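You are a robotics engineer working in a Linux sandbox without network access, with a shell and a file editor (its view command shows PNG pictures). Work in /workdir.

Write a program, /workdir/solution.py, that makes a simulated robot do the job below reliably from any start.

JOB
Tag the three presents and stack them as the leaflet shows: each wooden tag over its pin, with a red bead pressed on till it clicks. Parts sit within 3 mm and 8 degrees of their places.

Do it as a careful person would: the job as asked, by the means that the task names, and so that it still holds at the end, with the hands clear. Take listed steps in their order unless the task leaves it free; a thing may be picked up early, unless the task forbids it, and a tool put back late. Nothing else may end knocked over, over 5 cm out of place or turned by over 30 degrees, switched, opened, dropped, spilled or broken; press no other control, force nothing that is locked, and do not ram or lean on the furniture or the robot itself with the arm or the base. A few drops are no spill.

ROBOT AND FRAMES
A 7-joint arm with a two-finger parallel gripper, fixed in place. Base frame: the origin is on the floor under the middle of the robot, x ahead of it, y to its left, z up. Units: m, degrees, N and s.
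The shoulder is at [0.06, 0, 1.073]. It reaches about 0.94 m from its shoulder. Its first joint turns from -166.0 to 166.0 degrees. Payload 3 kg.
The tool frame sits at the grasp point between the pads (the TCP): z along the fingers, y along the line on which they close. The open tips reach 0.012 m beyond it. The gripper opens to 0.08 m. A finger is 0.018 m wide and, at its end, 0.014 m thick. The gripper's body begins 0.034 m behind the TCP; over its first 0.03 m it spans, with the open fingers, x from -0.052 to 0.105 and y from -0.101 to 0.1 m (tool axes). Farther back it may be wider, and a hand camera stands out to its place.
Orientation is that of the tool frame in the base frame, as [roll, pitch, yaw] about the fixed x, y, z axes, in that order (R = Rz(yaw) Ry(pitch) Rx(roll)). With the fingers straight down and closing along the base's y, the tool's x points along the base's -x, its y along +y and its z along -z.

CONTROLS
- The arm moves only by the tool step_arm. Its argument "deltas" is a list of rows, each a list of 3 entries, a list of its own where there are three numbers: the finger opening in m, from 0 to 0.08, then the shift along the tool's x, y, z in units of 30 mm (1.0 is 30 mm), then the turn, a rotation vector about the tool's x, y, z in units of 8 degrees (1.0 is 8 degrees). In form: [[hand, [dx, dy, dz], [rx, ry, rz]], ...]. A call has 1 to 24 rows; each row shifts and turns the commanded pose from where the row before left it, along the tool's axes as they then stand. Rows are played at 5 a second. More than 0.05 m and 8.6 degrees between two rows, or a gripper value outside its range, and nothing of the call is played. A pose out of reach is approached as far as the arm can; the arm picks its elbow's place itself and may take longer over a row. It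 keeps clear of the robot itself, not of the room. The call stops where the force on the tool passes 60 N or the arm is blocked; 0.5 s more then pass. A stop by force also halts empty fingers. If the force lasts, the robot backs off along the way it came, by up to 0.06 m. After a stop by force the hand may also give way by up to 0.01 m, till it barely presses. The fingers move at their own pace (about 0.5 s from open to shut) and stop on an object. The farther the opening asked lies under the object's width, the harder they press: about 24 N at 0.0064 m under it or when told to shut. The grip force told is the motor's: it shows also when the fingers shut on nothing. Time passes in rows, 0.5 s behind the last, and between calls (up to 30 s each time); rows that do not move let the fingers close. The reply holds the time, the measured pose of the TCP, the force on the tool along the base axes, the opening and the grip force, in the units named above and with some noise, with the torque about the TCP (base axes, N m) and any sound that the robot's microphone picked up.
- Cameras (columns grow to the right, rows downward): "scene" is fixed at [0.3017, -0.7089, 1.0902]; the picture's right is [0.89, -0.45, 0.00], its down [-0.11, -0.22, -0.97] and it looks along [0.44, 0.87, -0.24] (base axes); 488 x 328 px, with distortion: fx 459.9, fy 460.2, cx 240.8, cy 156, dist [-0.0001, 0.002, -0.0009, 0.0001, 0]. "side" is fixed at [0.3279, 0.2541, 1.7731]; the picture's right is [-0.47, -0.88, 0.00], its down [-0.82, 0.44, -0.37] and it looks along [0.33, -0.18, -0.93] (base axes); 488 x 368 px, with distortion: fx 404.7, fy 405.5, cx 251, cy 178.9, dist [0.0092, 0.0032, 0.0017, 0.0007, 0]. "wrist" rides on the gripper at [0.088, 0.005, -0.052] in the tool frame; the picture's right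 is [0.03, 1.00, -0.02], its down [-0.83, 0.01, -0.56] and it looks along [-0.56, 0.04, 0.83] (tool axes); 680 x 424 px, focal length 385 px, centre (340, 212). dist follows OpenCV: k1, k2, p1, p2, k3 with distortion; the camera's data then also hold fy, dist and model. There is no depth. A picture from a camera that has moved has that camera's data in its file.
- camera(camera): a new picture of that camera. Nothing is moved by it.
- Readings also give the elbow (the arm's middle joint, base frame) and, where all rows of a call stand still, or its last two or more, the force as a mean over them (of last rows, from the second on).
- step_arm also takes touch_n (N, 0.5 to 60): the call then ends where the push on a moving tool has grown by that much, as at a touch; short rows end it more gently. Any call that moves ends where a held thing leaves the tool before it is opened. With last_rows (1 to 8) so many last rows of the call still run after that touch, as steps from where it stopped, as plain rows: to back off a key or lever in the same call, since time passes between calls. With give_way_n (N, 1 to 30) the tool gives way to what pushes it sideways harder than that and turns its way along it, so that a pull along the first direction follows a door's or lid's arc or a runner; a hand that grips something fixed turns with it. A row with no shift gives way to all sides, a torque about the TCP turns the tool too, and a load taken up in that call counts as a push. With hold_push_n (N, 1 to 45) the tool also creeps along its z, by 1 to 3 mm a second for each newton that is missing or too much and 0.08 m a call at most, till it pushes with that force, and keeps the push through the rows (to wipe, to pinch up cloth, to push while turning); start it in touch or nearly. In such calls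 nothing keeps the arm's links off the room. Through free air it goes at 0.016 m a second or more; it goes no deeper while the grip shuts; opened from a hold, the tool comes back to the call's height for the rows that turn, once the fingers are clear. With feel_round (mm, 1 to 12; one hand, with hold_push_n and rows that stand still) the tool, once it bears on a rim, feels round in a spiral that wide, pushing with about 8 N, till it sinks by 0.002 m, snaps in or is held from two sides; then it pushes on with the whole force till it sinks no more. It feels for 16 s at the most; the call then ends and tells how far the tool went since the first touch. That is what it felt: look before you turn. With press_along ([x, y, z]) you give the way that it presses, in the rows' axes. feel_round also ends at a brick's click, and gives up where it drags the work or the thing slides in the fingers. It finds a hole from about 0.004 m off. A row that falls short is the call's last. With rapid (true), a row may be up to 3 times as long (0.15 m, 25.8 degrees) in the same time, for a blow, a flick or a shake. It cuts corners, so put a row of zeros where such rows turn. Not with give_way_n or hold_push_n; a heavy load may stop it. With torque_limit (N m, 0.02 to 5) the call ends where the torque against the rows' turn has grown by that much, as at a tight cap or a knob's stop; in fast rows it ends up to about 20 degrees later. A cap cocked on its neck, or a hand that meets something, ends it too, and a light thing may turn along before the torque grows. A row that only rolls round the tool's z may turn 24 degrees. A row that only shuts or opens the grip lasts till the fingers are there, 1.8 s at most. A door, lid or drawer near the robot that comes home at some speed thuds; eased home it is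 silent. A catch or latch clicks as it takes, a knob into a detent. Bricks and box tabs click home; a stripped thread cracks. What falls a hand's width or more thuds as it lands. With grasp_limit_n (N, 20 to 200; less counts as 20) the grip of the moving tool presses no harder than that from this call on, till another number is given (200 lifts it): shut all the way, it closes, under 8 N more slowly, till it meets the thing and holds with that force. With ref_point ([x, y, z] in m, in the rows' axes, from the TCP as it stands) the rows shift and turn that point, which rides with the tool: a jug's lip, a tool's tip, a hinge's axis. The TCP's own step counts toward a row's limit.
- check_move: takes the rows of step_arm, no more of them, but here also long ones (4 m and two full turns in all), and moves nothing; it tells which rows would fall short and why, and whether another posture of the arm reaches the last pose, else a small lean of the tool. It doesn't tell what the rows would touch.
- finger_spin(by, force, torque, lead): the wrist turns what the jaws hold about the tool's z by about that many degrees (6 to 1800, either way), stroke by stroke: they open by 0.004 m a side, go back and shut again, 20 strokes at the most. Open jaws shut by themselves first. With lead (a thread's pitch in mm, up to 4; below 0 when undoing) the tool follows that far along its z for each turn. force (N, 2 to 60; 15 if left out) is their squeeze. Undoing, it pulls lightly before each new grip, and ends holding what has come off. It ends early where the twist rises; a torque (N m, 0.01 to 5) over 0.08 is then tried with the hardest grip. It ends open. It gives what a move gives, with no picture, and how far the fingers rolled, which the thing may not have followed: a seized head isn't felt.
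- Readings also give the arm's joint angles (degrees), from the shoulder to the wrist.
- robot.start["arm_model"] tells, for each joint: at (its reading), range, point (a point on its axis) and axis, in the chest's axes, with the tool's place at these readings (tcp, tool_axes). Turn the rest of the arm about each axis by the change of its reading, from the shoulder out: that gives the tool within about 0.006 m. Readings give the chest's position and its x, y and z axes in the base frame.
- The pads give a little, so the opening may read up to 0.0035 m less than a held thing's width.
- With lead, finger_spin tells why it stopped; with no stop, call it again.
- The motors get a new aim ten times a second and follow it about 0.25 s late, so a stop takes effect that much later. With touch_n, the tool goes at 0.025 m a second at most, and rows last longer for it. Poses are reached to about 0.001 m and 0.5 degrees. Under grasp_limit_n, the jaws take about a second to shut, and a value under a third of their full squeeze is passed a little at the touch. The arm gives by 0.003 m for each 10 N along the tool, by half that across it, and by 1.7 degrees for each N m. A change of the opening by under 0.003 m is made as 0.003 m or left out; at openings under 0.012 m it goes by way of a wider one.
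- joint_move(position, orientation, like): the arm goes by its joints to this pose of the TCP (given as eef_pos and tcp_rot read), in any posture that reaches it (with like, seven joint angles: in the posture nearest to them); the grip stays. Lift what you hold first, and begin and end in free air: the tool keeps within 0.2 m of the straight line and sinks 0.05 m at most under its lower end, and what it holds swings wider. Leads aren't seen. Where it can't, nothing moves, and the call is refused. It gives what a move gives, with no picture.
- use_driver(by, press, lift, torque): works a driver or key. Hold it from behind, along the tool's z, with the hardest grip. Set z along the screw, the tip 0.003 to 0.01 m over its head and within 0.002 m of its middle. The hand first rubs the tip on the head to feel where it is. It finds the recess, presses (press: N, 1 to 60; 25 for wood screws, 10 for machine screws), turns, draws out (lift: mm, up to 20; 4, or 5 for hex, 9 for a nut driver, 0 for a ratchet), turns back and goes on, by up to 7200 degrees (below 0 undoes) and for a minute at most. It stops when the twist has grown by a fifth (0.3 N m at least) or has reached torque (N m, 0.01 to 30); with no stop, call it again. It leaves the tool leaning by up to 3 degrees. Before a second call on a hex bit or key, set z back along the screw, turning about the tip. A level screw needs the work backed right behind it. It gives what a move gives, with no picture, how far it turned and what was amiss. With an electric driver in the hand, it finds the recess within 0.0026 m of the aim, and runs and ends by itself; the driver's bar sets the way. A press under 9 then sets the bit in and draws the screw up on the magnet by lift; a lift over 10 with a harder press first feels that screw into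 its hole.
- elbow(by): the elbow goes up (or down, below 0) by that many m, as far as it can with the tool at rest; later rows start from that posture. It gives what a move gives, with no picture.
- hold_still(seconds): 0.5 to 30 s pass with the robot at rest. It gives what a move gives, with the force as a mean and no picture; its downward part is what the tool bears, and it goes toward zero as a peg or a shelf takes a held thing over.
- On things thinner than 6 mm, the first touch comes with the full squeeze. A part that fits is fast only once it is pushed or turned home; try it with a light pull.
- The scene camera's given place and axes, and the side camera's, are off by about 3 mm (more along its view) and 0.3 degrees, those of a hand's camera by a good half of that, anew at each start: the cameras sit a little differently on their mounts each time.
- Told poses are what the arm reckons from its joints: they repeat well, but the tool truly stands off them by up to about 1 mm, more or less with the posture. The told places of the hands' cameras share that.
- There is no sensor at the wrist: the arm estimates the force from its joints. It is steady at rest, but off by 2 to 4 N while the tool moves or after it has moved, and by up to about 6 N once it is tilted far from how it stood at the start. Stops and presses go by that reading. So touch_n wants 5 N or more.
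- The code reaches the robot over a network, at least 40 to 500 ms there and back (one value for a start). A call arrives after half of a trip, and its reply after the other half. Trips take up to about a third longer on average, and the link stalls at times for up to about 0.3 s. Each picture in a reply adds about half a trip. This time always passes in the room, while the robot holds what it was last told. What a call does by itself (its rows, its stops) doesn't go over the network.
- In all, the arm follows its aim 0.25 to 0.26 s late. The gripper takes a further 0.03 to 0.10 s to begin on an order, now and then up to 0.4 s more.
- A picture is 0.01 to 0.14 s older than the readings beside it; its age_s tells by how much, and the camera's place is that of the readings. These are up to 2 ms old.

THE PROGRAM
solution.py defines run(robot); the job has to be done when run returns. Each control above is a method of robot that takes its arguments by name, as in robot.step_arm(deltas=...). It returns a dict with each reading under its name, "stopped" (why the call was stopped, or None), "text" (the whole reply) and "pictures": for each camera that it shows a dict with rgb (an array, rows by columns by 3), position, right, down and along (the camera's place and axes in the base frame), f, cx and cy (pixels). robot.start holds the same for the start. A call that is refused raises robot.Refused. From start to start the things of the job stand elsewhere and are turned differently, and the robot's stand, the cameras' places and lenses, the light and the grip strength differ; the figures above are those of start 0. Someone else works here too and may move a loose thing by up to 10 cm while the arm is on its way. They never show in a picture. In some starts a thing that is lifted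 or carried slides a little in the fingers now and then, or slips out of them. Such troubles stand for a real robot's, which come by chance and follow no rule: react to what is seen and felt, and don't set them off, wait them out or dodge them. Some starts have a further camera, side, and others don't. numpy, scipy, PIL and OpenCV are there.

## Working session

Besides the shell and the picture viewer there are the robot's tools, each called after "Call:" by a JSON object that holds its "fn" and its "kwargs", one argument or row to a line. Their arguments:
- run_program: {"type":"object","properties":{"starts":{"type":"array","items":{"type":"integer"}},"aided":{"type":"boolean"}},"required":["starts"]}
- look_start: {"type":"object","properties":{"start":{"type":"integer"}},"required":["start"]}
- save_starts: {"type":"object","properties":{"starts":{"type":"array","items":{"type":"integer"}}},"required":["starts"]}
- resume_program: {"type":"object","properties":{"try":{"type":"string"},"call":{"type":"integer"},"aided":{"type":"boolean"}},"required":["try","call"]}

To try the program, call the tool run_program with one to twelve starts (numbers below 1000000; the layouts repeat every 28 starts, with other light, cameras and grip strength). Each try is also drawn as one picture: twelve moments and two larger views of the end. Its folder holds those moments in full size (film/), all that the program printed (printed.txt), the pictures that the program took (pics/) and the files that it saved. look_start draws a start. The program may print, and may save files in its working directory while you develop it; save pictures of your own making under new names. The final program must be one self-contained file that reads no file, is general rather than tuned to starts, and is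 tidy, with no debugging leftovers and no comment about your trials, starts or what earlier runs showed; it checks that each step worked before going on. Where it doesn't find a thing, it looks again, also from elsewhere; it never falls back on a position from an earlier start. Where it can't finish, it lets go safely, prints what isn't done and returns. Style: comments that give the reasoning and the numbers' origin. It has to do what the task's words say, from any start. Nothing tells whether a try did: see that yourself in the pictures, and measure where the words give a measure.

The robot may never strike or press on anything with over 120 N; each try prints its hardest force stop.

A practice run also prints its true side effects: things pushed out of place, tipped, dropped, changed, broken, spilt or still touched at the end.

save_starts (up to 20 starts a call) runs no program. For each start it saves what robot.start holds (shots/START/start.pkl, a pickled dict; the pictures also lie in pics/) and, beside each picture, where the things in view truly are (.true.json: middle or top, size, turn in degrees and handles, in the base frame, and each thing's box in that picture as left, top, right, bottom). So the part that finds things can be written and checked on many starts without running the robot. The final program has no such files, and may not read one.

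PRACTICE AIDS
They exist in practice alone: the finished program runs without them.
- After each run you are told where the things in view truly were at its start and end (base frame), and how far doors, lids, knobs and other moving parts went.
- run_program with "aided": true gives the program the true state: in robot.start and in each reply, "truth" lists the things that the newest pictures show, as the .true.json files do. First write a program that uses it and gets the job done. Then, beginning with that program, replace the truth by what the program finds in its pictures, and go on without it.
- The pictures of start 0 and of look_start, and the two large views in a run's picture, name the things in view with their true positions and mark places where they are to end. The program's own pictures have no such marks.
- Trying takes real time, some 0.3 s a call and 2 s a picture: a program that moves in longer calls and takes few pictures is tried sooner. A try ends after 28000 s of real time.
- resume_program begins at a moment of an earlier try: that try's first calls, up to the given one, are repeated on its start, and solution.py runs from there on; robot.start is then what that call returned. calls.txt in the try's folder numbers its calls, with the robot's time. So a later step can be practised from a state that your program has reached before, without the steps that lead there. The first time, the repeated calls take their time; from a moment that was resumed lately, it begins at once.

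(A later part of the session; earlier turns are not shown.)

View /workdir/v/a.png

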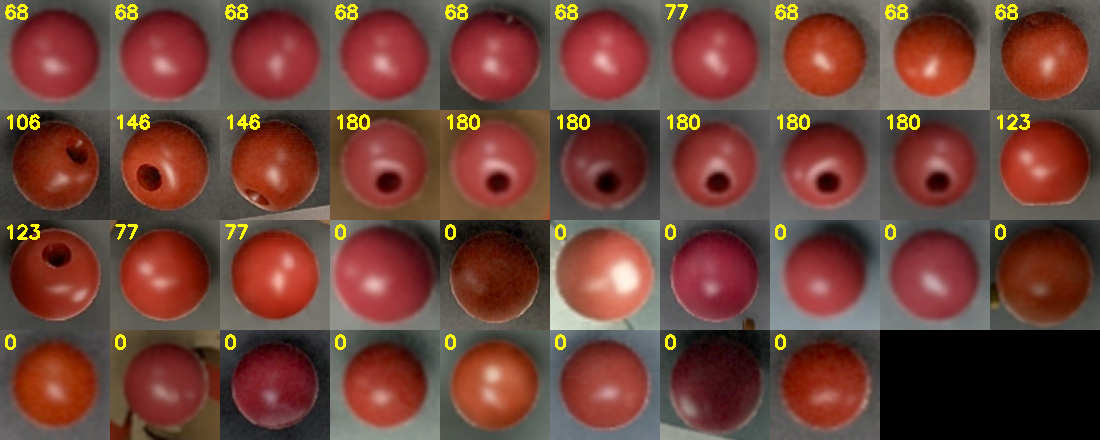

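```bash
cd /workdir/dev && wc -l p/*.py && cat mk.sh mkd.sh && cat p/10_geom.py p/15_hand.py
```

```text
  123 p/10_geom.py
  116 p/15_hand.py
   78 p/20_outlines.py
  322 p/30_vision.py
  241 p/40_view.py
  106 p/50_arm.py
  306 p/60_scene.py
  576 p/70_job.py
 1868 total
#!/bin/sh
cd /workdir/dev; cat p/*.py dbg.py > ../solution.py; python3 -m py_compile ../solution.py
#!/bin/sh
cd /workdir/dev; cat p/*.py dbg.py drop.py hset.py > ../solution.py; echo "$1" >> ../solution.py; python3 -m py_compile ../solution.py
import collections
import contextlib
import itertools

import cv2
import numpy as np
from scipy import fft, ndimage
from scipy.spatial.transform import Rotation

MM = 0.001
UP = np.array([0.0, 0.0, 1.0])


# ---------------------------------------------------------------- geometry
# Poses are 4 x 4 matrices; lengths are in m and angles in degrees.

def pose(position=(0, 0, 0), rotation=None):
    result = np.eye(4)
    result[:3, 3] = position
    if rotation is not None:
        result[:3, :3] = rotation
    return result


def rot(vector):
    """The matrix of a rotation vector given in degrees."""
    return cv2.Rodrigues(np.radians(np.asarray(vector, float)))[0]


def rot_vector(matrix):
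    return Rotation.from_matrix(matrix[:3, :3]).as_rotvec(degrees=True)


def inv(frame):
    return pose(-frame[:3, :3].T @ frame[:3, 3], frame[:3, :3].T)


def apply(frame, points):
    return np.asarray(points) @ frame[:3, :3].T + frame[:3, 3]


def shifted(frame, shift):
    return pose(frame[:3, 3] + shift, frame[:3, :3])


def level_pose(position, yaw):
    return pose(position, rot(UP * yaw))


def yaw_of(frame):
    return np.degrees(np.arctan2(frame[1, 0] - frame[0, 1], frame[0, 0] + frame[1, 1]))


def tilt_of(frame):
    return np.degrees(np.arccos(np.clip(frame[2, 2], -1, 1)))


def turn_between(a, b):
    """The rotation vector of the shortest turn from one direction to another."""
    axis = np.cross(a, b)
    return unit(axis) * np.degrees(np.arctan2(norm(axis), a @ b))


def levelled(frame):
    """The pose turned just so far that one of its axes stands plumb."""
    highest = max([*frame[:3, :3].T, *-frame[:3, :3].T], key=lambda axis: axis[2])
    return pose(frame[:3, 3], rot(turn_between(highest, UP)) @ frame[:3, :3])


def wrap(angle):
    return (angle + 180) % 360 - 180


def norm(vectors):
    return np.linalg.norm(vectors, axis=-1)


def unit(vectors):
    return vectors / np.maximum(norm(vectors), 1e-12)[..., None]


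def apart(a, b):
    """Distance and angle between two poses."""
    return norm(a[:3, 3] - b[:3, 3]), norm(rot_vector(inv(a) @ b))


class Block:
    """A box in space: it stands for a thing that hides others or may be hit."""

    def __init__(self, frame, low, high):
        low, high = np.minimum(low, high), np.maximum(low, high)
        self.frame = frame @ pose((low + high) / 2)
        self.half = (high - low) / 2
        # The upright box round it is what the hand has to stay above.
        x, y, _ = max(frame[:3, :3].T * self.half[:, None], key=lambda edge: norm(edge[:2]))
        self.upright = inv(level_pose(self.frame[:3, 3], np.degrees(np.arctan2(y, x))))
        self.extent = np.abs(self.upright[:3, :3] @ frame[:3, :3]) @ self.half
        self.top = self.frame[2, 3] + self.extent[2]

    def beside(self, points):
        """How far outside the points lie as seen from above (below 0: inside)."""
        return (np.abs(apply(self.upright, points)) - self.extent)[..., :2].max(-1)

    def hides(self, eye, points):
        local = inv(self.frame)
        start = apply(local, eye)
        ray = apply(local, points) - start + 1e-12
        a, b = (-self.half - start) / ray, (self.half - start) / ray
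        enter, leave = np.minimum(a, b).max(-1), np.maximum(a, b).min(-1)
        return (enter < leave) & (enter < 1) & (leave > 0)

    def surface(self, spacing):
        ticks = [np.linspace(-1, 1, int(np.ceil(2 * half / spacing)) + 1) for half in self.half]
        grid = np.stack(np.meshgrid(*ticks), -1).reshape(-1, 3)
        return apply(self.frame, grid[np.abs(grid).max(1) == 1] * self.half)


def clearance(points, blocks, margin):
    """How far the points could sink till they meet a block, each widened by `margin`."""
    return min((points[block.beside(points) < margin, 2].min(initial=np.inf) - block.top
                for block in blocks), default=np.inf)


# ---------------------------------------------------------------- the hand

SHOULDER = np.array([0.06, 0.0, 1.073])
FINGERS_DOWN = np.diag([-1.0, 1.0, -1.0])
TIP = 12 * MM               # how far the fingertips reach beyond the TCP
WIDE = 0.08

# Boxes in the tool frame, in mm, from the robot's data and from pictures of the hand:
# palm, housing, rear box, camera with its bracket, and flange.
HAND_BOXES = (((-22, -101, -50), (22, 101, -34)), ((-31, -101, -100), (31, 101, -50)),
              ((-52, -16, -100), (-28, 16, -45)), ((60, -22, -100), (112, 22, -45)),
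              ((-50, -50, -250), (50, 50, -100)))
HAND_POINTS = np.vstack([Block(np.eye(4), *np.array(box) * MM).surface(10 * MM)
                         for box in HAND_BOXES])
# A finger, from its pad's face: the tip, and the shank that slants outward above it.
FINGER_BOXES = (((-9, 0, -8), (9, 14, 12)), ((-11, 0, -16), (11, 21, -9)),
                ((-11, 0, -34), (11, 26, -16)))


def finger_blocks(tool, opening, grow=0):
    grown = np.array(FINGER_BOXES) + np.array([[-1, -0.3, -1], [1, 1, 1]]) * grow
    return [Block(tool @ pose((0, side * opening / 2, 0)), *box * (1, side, 1) * MM)
            for side in (-1, 1) for box in grown]


FINGER_POINTS = np.vstack([Block(np.eye(4), *np.array(box) * MM).surface(5 * MM)
                           for box in FINGER_BOXES])


def finger_points(opening):
    one = FINGER_POINTS + (0, opening / 2, 0)
    return np.vstack([one, one * (1, -1, 1)])


def azimuth(point):
    return np.degrees(np.arctan2(point[1] - SHOULDER[1], point[0] - SHOULDER[0]))


def radius_of(point):
    return norm((point - SHOULDER)[..., :2])


def outward(point):
    return unit((point - SHOULDER) * (1, 1, 0))


def polar(angle, radius, height):
    return SHOULDER * (1, 1, 0) + rot(UP * angle) @ (radius, 0, height)


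def hand_pose(position, heading, lean=(0, 0, 0)):
    """Fingers down and the camera looking toward `heading`, then turned by `lean`."""
    return pose(position, rot(lean) @ rot(UP * heading) @ FINGERS_DOWN)


def lean_of(tool):
    return turn_between(-UP, tool[:3, 2])


TWIST_MIDDLE = 45           # the last joint's range is 164 degrees to each side of this


def twist_of(tool, near=TWIST_MIDDLE):
    """The hand's heading against the arm's direction, counted within 180 degrees of `near`."""
    heading = yaw_of(rot(-lean_of(tool)) @ tool[:3, :3] @ FINGERS_DOWN)
    return near + wrap(heading - azimuth(tool[:3, 3]) - near)


def wrist_of(tool):
    """The wrist's centre: by the arm model, 207 mm behind the TCP and 88 mm off its axis."""
    axis = tool[:3, 2]
    flange = tool[:3, 3] - 0.207 * axis
    away = flange - SHOULDER
    return flange - 0.088 * unit(away - axis * (away @ axis))


def spare_reach(tool):
    """What is left of the 719 mm from the shoulder to the wrist of the stretched arm."""
    return 0.719 - norm(wrist_of(tool) - SHOULDER)


def lies_low(tool):
    """Whether the hand leans by over 50 degrees, so that the wrist comes down to the table."""
    return tool[2, 2] > -0.63


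def can_lean(tool):
    """A low hand has to point to the arm's left, where the forearm's bulge comes uppermost."""
    left = np.cross(UP, outward(tool[:3, 3]))
    return not lies_low(tool) or (tool[:3, 2] @ left > 0.75 and tool[2, 2] < 0.05)


# `pose` is the tool in the part's frame before the fingers shut, `held` the same once they have
# pushed the part to their middle. `kind` is "sides", "pin", or "flat" for a tag with no room
# under its edges.
Grasp = collections.namedtuple("Grasp", "cost pose held width opening kind")


def both_ways(values):
    return sorted({0, *values, *np.negative(values)})


def grasps_at(point, width, headings, pitches, cost=0.0, rolls=(), shifts=(), kind="sides"):
    """Ways to grip with the fingers' lowest corner at `point`. Upright, centred and wide open is
    best; leaning gains reach, and a narrow opening or a shift (mm) avoids a neighbour."""
    for heading, pitch in itertools.product(headings, both_ways(pitches)):
        slant = np.radians(abs(pitch))
        upright = hand_pose(point + UP * (TIP * np.cos(slant) + 9 * MM * np.sin(slant)), heading)
        pitched = upright @ pose(rotation=rot((0, pitch, 0)))
        yield Grasp(cost + abs(pitch) / 12 + 1, pitched, pitched, width, width + 9 * MM, kind)
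        for roll, shift in itertools.product(both_ways(rolls), both_ways(shifts)):
            held = pitched @ pose(rotation=rot((roll, 0, 0)))
            yield Grasp(cost + abs(pitch) / 12 + abs(roll) / 4 + abs(shift) / 6,
                        held @ pose((0, shift * MM, 0)), held, width, width + 20 * MM, kind)
```

```bash
cd /workdir/dev && cat p/50_arm.py p/60_scene.py
```

```text
# ---------------------------------------------------------------- the arm

class Arm:
    """Moves to absolute poses. The robot's rows add to its last aim, so that is tracked."""

    def __init__(self, robot):
        self.robot = robot
        self.optics = Optics()
        self.opening = WIDE
        self.clicks = 0
        self.read(robot.start)
        self.aim = self.tool
        first = View(robot.start["pictures"]["wrist"], self.tool, WIDE, self.optics)
        self.mount = inv(self.tool) @ first.told

    def read(self, reply):
        self.tool = pose(reply["eef_pos"],
                         Rotation.from_euler("xyz", reply["tcp_rot"], degrees=True).as_matrix())
        self.joints = reply["joint angles"]
        self.width = reply["gripper_width"]
        self.force = np.array(reply.get("mean force", reply["force"]))
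        self.clicks += any(word in str(reply.get("heard")) for word in ("snap", "click"))

    def move(self, *targets, stride=0.04, rest=0, **options):
        """Go straight through the poses, `stride` m a row; tells why it stopped, if it did."""
        rows = []
        for target in targets:
            start = self.aim
            way, turn = target[:3, 3] - start[:3, 3], rot_vector(inv(start) @ target)
            count = int(max(norm(way) / stride, norm(turn) / 8)) + 1
            for k in range(count):
                step = way / count @ start[:3, :3] @ rot(turn * k / count)
                rows.append([self.opening, (step / 0.03).tolist(), (turn / count / 8).tolist()])
            self.aim = target
        rows += [[self.opening, [0, 0, 0], [0, 0, 0]]] * rest
        for first in range(0, len(rows), 24):
            reply = self.robot.step_arm(deltas=rows[first:first + 24], **options)
            self.read(reply)
            if reply["stopped"]:
                self.aim = self.tool
                return reply["stopped"]
        return None

    def rise(self, height):
        return self.move(shifted(self.aim, UP * height), stride=0.015)

    def sink(self, depth, stride=4 * MM, force=8):
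        """Go down till `depth` or a touch. The force reading drifts by up to 4 N on the way."""
        return self.move(shifted(self.aim, -UP * depth), stride=stride, touch_n=force)

    def settle(self, target, aside, point=(0, 0, 0), above=1.5 * MM):
        """Bring a point of the tool frame to within `aside` and `above` of where it is at `target`.

        The joints stick until they are about 1 mm off, so each correction takes a new run-up.
        """
        run_up = 2.5 * MM * (UP + np.cross(UP, outward(target[:3, 3])))
        self.aim, aim = self.tool, target
        for step in range(6):
            stopped = self.move(*[shifted(aim, run_up)] * 2, aim, stride=0.01, rest=1)
            error = apply(target, point) - apply(self.tool, point)
            trace("settle", step, error * 1e3)
            if stopped or max(norm(error[:2]) - aside, abs(error[2]) - above) < step * 0.06 * MM:
                break
            aim = shifted(aim, 0.8 * error)
        self.aim = self.tool
        return stopped

    def lift_elbow(self):
        """Over many moves the elbow wanders to one side, which costs reach and steadiness."""
        if abs(self.joints[2]) > 20 and abs(twist_of(self.tool) - TWIST_MIDDLE) < 145:
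            self.read(self.robot.elbow(by=0.2))
            self.aim = self.tool

    def grip(self, opening):
        self.opening = float(np.clip(opening, 0, WIDE))
        self.move(rest=2)

    def look(self):
        picture = self.robot.camera(camera="wrist")["pictures"]["wrist"]
        return View(picture, self.tool, self.width, self.optics)

    def sweep(self, target):
        """Poses on an arc round the base to `target`; the hand never turns across its stop."""
        now = twist_of(self.tool, -self.joints[6])
        then = twist_of(target, now)
        # Swinging the elbow lets the hand go some degrees past 180 from the middle of its
        # range, which saves a whole turn for a small correction.
        if abs(then - now) > 25 or abs(then - TWIST_MIDDLE) > 188:
            then = twist_of(target)
        start, end = ([azimuth(tool[:3, 3]), radius_of(tool[:3, 3]), tool[2, 3], twist,
                       *lean_of(tool)] for tool, twist in ((self.tool, now), (target, then)))
        change = np.subtract(end, start)
        way = norm([np.radians(change[0]) * max(start[1], end[1]), *change[1:3]])
        turn = norm([change[0] + change[3], *change[4:]])
        count = int(max(way / 0.036, turn / 7.5)) + 2
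        return [hand_pose(polar(*k[:3]), k[0] + k[3], k[4:]) for k in np.linspace(start, end, count)]

    def view_pose(self, point, distance, heading):
        """An upright pose with `point` in the middle of what the fingers leave of the picture."""
        tool = hand_pose((0, 0, 0), heading)
        tool = shifted(tool, point - apply(tool @ self.mount, np.array([0, -0.08, 1]) * distance))
        while spare_reach(tool) < 0.02 and radius_of(tool[:3, 3]) > 0.5:
            tool = shifted(tool, -0.01 * outward(tool[:3, 3]))
        return shifted(tool, outward(tool[:3, 3]) * max(0, 0.33 - radius_of(tool[:3, 3])))


# ---------------------------------------------------------------- the scene

class Scene:
    """What is known of the things on the table, and what follows from it for the hand."""

    def __init__(self):
        self.presents, self.tags, self.beads = make_kit()
        self.parts = self.presents + self.tags + self.beads     # in the leaflet's order
        self.brown = self.presents[0]
        self.board = Board()
        self.margin = 5 * MM        # what the hand's body keeps from things beside it

    def load_of(self, part):
        """The part and all that sits on it."""
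        riders = [rider for rider in self.parts if rider.base is part and rider.placed]
        return [part] + [each for rider in riders for each in self.load_of(rider)]

    def update(self, part, frame):
        for rider in self.load_of(part)[1:]:
            rider.frame = frame @ inv(part.frame) @ rider.frame
        part.frame = frame

    def blocks(self, but=()):
        return [block for part in self.parts if part.frame is not None and part not in but
                for block in part.blocks()]

    def obstacles(self, but=()):
        if self.board.frame is None:
            return self.blocks(but)
        table = Block(self.board.frame, (-2, -2, -0.1), (2, 2, self.board.low[2] * self.board.mm))
        return [table, self.board.body(), *self.board.fittings(), *self.blocks(but)]

    def levels_near(self, part, point, reach):
        """The heights of the tops that show from above round `point`."""
        ticks = np.linspace(-reach, reach, 13)
        grid = point + np.array(list(itertools.product(ticks, ticks, [0])))
        tops = [np.where(block.beside(grid) < 0, block.top, 0)
                for block in self.obstacles(self.load_of(part))]
        return np.unique(np.max(tops, 0))

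    # ------------------------------------------------------------ seeing

    def best_fit(self, part, view, guesses, credit=lambda frame: 1):
        fits = []
        for guess in guesses:
            # What sits on the part hides the same edges wherever the part is.
            known = part.frame
            self.update(part, guess)
            blocks = self.blocks([part])
            self.update(part, known)
            # A pose that may tilt from the first can go astray; one that may not can get stuck.
            untilted = fit_part([view], part, guess, np.multiply(part.SLACK, (1, 1, 1, 1e-3, 1e-3, 1)),
                                (8, 6, 4, 3), blocks).frame
            fit = max((fit_part([view], part, start, part.SLACK, reaches, blocks) for start, reaches
                       in ((untilted, (3, 3, 2, 2)), (guess, (12, 8, 8, 5, 5, 3, 3, 2)))),
                      key=lambda fit: fit.evidence)
            colours = pattern_colours(view, part, fit.frame, blocks)
            # Edges alone are believed only where the part was expected.
            own = guess is known or (colours and part.colours_fit(*colours))
            trace(part.name, "fit", fit.score, fit.count, fit.frame, own, colours and np.int32(colours).tolist()) if (fit.score < .85 or not own or fit.count < 20 if guess is known else fit.score > .7) else 0
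            enough = fit.count >= (part.MIN_COUNT if guess is known else 36)
            if own and enough and fit.score >= part.MIN_SCORE and credit(fit.frame):
                fits.append(fit)
        return max(fits, key=lambda fit: (credit(fit.frame), fit.evidence), default=None)

    def credit(self, frame):
        """How likely a find is to be real. The leaflet stands aslant, 8 cm behind the board."""
        if self.board.frame is not None and self.board.body().beside(frame[:3, 3]) < 0.04:
            return 2
        return int(tilt_of(frame) < 15)

    def search(self, part, view, centre, reach, levels, other_rests=()):
        """The best fit of a part that lies on one of the levels, upright or in the ways given."""
        guesses = []
        for level, rest in itertools.product(levels, [(0, 0, 0), *other_rests]):
            guesses += search_part([view], part, level_pose((*centre[:2], level), azimuth(centre)),
                                   (reach, reach), self.blocks(self.load_of(part)), rest)
        return self.best_fit(part, view, guesses, self.credit)

    def measure(self, part, view, held=False):
        """Update a part that is within 2 cm of where it should be; tells whether it is."""
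        fit = self.best_fit(part, view, [part.frame])
        if fit is None or fit.score < part.SURE_SCORE:
            fit = self.best_fit(part, view, [part.frame, *poses_near(view, part, part.frame)])
        if fit is not None:
            self.update(part, (self.in_hand if held else self.at_rest)(part, view, fit))
            trace(part.name, "is", fit.score, fit.count, part.frame)
        return fit is not None

    def confirm(self, part, view):
        """Measure a part; if it is mostly hidden, see that nothing speaks for its having moved."""
        return self.measure(part, view) or 0 <= sum(
            fit_part([view], each, each.frame, (1, 1, 1, 0.001, 0.001, 0.1), (5, 3, 2),
                     self.blocks([each])).evidence for each in self.load_of(part))

    @staticmethod
    def in_hand(part, view, fit):
        """A bead's outline tells its direction; its distance is better known from the grasp."""
        ray = unit(fit.frame[:3, 3] - view.camera[:3, 3]) * isinstance(part, Bead)
        return shifted(fit.frame, ray * ((part.frame - fit.frame)[:3, 3] @ ray))

    def at_rest(self, part, view, fit):
        """Sharpen a fit by what is known of things at rest, as far as the picture bears it out.

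        One picture tells little about a part's height or the last degrees of its tilt, and a
        small piece of a part tells little about its turn.
        """
        blocks = self.blocks([part])
        frame, slack = levelled(fit.frame), np.minimum(part.SLACK, (5, 5, 2, 0.001, 0.001, 5))
        level = fit_part([view], part, frame, slack, (5, 3, 2), blocks)
        unmoved = fit_part([view], part, part.frame, np.minimum(slack, (1, 1, 0.2, 1, 1, 0.05)),
                           (4, 3, 2), blocks)
        if isinstance(part, Bead):
            frame = fit.frame
        elif (apart(part.frame, levelled(part.frame))[1] < 0.01
              and unmoved.evidence > fit.evidence - 6 - 0.15 * fit.count):
            frame, slack = levelled(unmoved.frame), np.minimum(slack, (1, 1, 0.001, 1, 1, 0.001))
        elif apart(frame, fit.frame)[1] > 2.5 and level.evidence < fit.evidence - 6 - 0.05 * fit.count:
            return fit.frame
        position, height = frame[:3, 3], frame[2, 3]
        *aside, above = position - part.goal()[:3, 3] if part.base else (1, 1, 1)
        if isinstance(part, Bead):
            heights = self.levels_near(part, position, 2 * MM) + Bead.FOOT * part.mm
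            if norm(aside) < 5 * MM:
                heights = [part.goal()[2, 3] + (not part.clicked) * Bead.CLICK_WAY * part.mm]
            height, slack[2] = min(heights, key=lambda z: abs(z - position[2])), 0.001
        elif norm(aside) < 6 * MM and abs(above) < 3.5 * MM:
            height, slack[2] = part.goal()[2, 3], 0.001
        ray = position - view.camera[:3, 3]
        frame = shifted(frame, ray * (height - position[2]) / ray[2])
        return fit_part([view], part, frame, slack, (3, 2, 2), blocks).frame

    # ------------------------------------------------------------ planning

    def trespass(self, tool):
        """How far the hand reaches out of the work area, where unknown things may stand."""
        if self.board.frame is None:
            return 0.0
        ends = [(0, -100, -40), (0, 100, -40), (110, 0, -50)] + [(0, 0, -270)] * int(lies_low(tool))
        points = apply(tool, np.array(ends) * MM)
        outside = [block.beside(points) - 0.06 for block in self.blocks()]
        return max(0.0, np.min([self.board.body().beside(points) - 0.04, *outside], 0).max())

    def room_under(self, tool, openings, part):
        """How far the hand could sink while its fingers are round `part`, at all these openings."""
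        fingers = np.vstack([finger_points(opening) for opening in openings])
        others = self.obstacles(self.load_of(part))
        wrist = wrist_of(tool)[None] - UP * 0.07        # the arm is about 12 cm thick there
        return min(clearance(apply(tool, fingers), others, 1.5 * MM),
                   clearance(apply(tool, HAND_POINTS), others, self.margin) - 1 * MM,
                   clearance(wrist, others, 0.06))

    def effort(self, tool, openings, part, may_stay_up=0.0):
        """The cost of a pose for taking or leaving a part; infinite if it can't be had."""
        twist = abs(twist_of(tool) - TWIST_MIDDLE)
        # Beyond the wrist's range the elbow has to swing, which costs reach.
        spare = spare_reach(tool) - (12 if twist > 155 else 6) * MM
        if spare < 0 or not can_lean(tool):
            return np.inf
        lacking = max(0.0, -self.room_under(tool, openings, part))
        if lacking > may_stay_up:
            return np.inf
        return (twist / 400 + max(0, twist - 140) / 20 + max(0, 1 - spare / 0.015)
                + self.trespass(tool) / 0.02 + (lacking / (4.5 * MM)) ** 3)

    def leaving_effort(self, part, goal, held, width):
        # A tag that is threaded on its pin may slide down the rest of the way.
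        may_stay_up = (8 if isinstance(part, Tag) else 1) * MM
        return self.effort(goal @ held, [width + RELEASE], part, may_stay_up) + tilt_of(goal) / 3

    def best_grasp(self, part, grasps, goals=None, limit=np.inf):
        """The cheapest grasp with which the part can be taken, and left at one of the goals."""
        best, least = None, limit
        own = [Block(inv(part.frame) @ block.frame, -block.half, block.half)
               for each in self.load_of(part) for block in each.blocks() if isinstance(part, Present)]
        for grasp in sorted(grasps, key=lambda grasp: grasp.cost):
            if grasp.cost >= least:
                break
            tool = part.frame @ grasp.pose
            if spare_reach(tool) < 0 or clearance(apply(grasp.pose, HAND_POINTS), own, 5 * MM) < MM:
                continue
            cost = grasp.cost + self.effort(tool, (grasp.opening, grasp.width), part,
                                            1.5 * MM if grasp.kind == "flat" else 0)
            if goals and cost < least:
                cost += min(self.leaving_effort(part, goal, grasp.held, grasp.width) for goal in goals)
            if cost < least:
                best, least = grasp._replace(cost=cost), cost
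        return best

    @contextlib.contextmanager
    def at_turn_of(self, part):
        """For planning ahead, with room to spare: all that comes before `part` is in its place."""
        frames, margin = [each.frame for each in self.parts], self.margin
        for each in self.parts[1:self.parts.index(part)]:
            each.frame = each.goal()
        self.margin = 2 * margin
        yield
        self.margin = margin
        for each, frame in zip(self.parts, frames):
            each.frame = frame

    def hemmed_in(self, part, frame, limit):
        """Whether a part that lies at `frame` costs more than `limit` once its turn has come."""
        with self.at_turn_of(part):
            self.update(part, frame)
            return self.best_grasp(part, part.grasps(), part.goals(), limit) is None

    def free_place(self, part, held, width):
        """The nearest pose on the board where a held part can be left and easily taken again."""
        board, others = self.board.body(), self.blocks(self.load_of(part)) + self.board.fittings()
        outline = Block(np.eye(4), part.low * part.mm, part.high * part.mm).surface(0.015)
        ends = [pose(np.cross(held[:3, 1], UP) * way) for way in {-part.ROLL, 0, part.ROLL}]
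        outline = np.vstack([apply(end, outline) for end in ends])
        places = []
        for x, y, turn in itertools.product(range(-330, 331, 30), range(-120, 121, 20),
                                            range(-175, 176, 25)):
            place = level_pose(self.board.at((x, y, -part.low[2])), yaw_of(part.frame) + turn)
            points = apply(place, outline)
            if (0.4 < radius_of(place[:3, 3]) < 0.76 and can_lean(place @ held)
                    and board.beside(points).max() < -5 * MM):
                gap = min(block.beside(points).min() for block in others)
                # Should it slip out when it is taken again, it had better land on bare board.
                cost = norm((place - part.frame)[:3, 3]) + abs(turn) * MM + max(0, 0.08 - gap)
                if gap > 0.03:
                    places.append((cost + 10 * self.trespass(place @ held), place))
        places = [place for _, place in sorted(places, key=lambda entry: entry[0])]
        for limit, place in itertools.product((4.5, 7, np.inf), places[:100] + places[100::12]):
            if (all(self.leaving_effort(part, place @ end, held, width) < limit for end in ends)
                    and (limit == np.inf or not self.hemmed_in(part, place, limit))):
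                return place
        return None

    def best_slide(self, tag):
        """Where to press on a tag, and the shortest free way to where it can be gripped."""
        outline, middle, frame = tag.body().surface(0.01), tag.middle(), tag.frame
        walls = [block for block in self.obstacles([tag]) if block.top > middle[2] + 2 * MM]
        grasps, touches = tag.relay_grasps(), tag.touches()
        for distance, direction in itertools.product((0.02, 0.04, 0.06, 0.09, 0.12), range(0, 360, 20)):
            way = rot(UP * direction) @ (distance, 0, 0)
            levels = self.levels_near(tag, middle + way, 0.015)
            if (levels.min() < max(middle[2] - 0.03, self.board.frame[2, 3] - MM) or any(
                    (wall.beside(outline + way * share) < np.minimum(wall.beside(outline), 0) - MM).any()
                    for wall in walls for share in (0.25, 0.5, 0.75, 1))):
                continue
            with self.at_turn_of(tag):
                tag.frame = shifted(levelled(frame), way)
                tag.frame[2, 3] += levels.max() + Tag.THICKNESS * tag.mm / 2 - tag.middle()[2]
                free = self.best_grasp(tag, grasps, limit=min(grasp.cost for grasp in grasps) + 3)
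            touch = free and self.best_grasp(tag, touches, [shifted(frame, way)])
            if touch:
                return frame @ touch.pose, way
        return None

    def room_wanted(self, parts):
        """Where the hand has to be to take those of the parts that the stack is in the way of."""
        points, stack = [np.zeros((0, 3))], self.brown.frame
        for part in parts:
            if self.brown.body().beside(part.middle()) > 0:
                hampered = self.best_grasp(part, part.grasps())
                self.update(self.brown, shifted(stack, -UP))
                free = self.best_grasp(part, part.grasps())
                self.update(self.brown, stack)
                if free and (hampered is None or hampered.cost > free.cost + 4):
                    hand = np.vstack([HAND_POINTS, finger_points(free.opening)])
                    points.append(apply(part.frame @ free.pose, hand))
        return np.vstack(points)

    def awkwardness(self, frame, wanted):
        """By how much the brown present, if at `frame`, is out of the place for work (else < 0).

        Tags and beads go on with an upright hand, which reaches 0.79 m; pressing on a pin that
        overhangs the board would tip the stack; and the `wanted` points have to be free.
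        """
        pins = np.array([present.seat + present.pin for present in self.presents])
        handles = pins + [tag.handles[0][0] for tag in self.tags]
        spots = apply(frame, np.vstack([pins, handles]) * self.brown.mm)
        wanted = apply(self.brown.frame @ inv(frame), wanted)
        gaps = [block.beside(wanted[wanted[:, 2] < block.top + 2 * MM]).min(initial=np.inf)
                for part in self.load_of(self.brown) for block in part.blocks()]
        return max(radius_of(spots).max() - 0.79, self.board.body().beside(spots[:3]).max() + 0.01,
                   6 * MM - min(gaps))

    def best_pull(self, wanted):
        """The shortest free way to draw the brown present by its pin into a place for work."""
        brown, board = self.brown, self.board.body()
        others = self.blocks(self.load_of(brown)) + self.board.fittings()
        outline = apply(inv(brown.frame), brown.body().surface(0.015))
        # Other things stand from about 5 cm beyond the board's edge.
        overhang = max(0.03, board.beside(apply(brown.frame, outline)).max())
        pulls = []
        for direction in range(0, 360, 15):
            step, frame, overlap = rot(UP * direction) @ (5 * MM, 0, 0), brown.frame, 0.0
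            for count in range(1, 37):
                # A dragged box turns like one whose friction acts at its corners.
                pin = apply(frame, brown.pin * brown.mm)
                lever = pin - frame[:3, 3]
                turn = np.cross(lever, step) / (norm(brown.high * brown.mm) ** 2 + lever @ lever)
                frame = pose(pin + step, rot(np.degrees(turn))) @ pose(-pin) @ frame
                points = apply(frame, outline)
                overlap += sum(max(0, 5 * MM - block.beside(points).min()) for block in others)
                overlap += max(0, board.beside(points).max() - overhang)
                left = max(0.0, self.awkwardness(frame, wanted) + 0.012)
                pulls.append((count * 5 * MM + 3 * overlap + 10 * left, count * step))
        return min(pulls, key=lambda entry: entry[0])[1]
```

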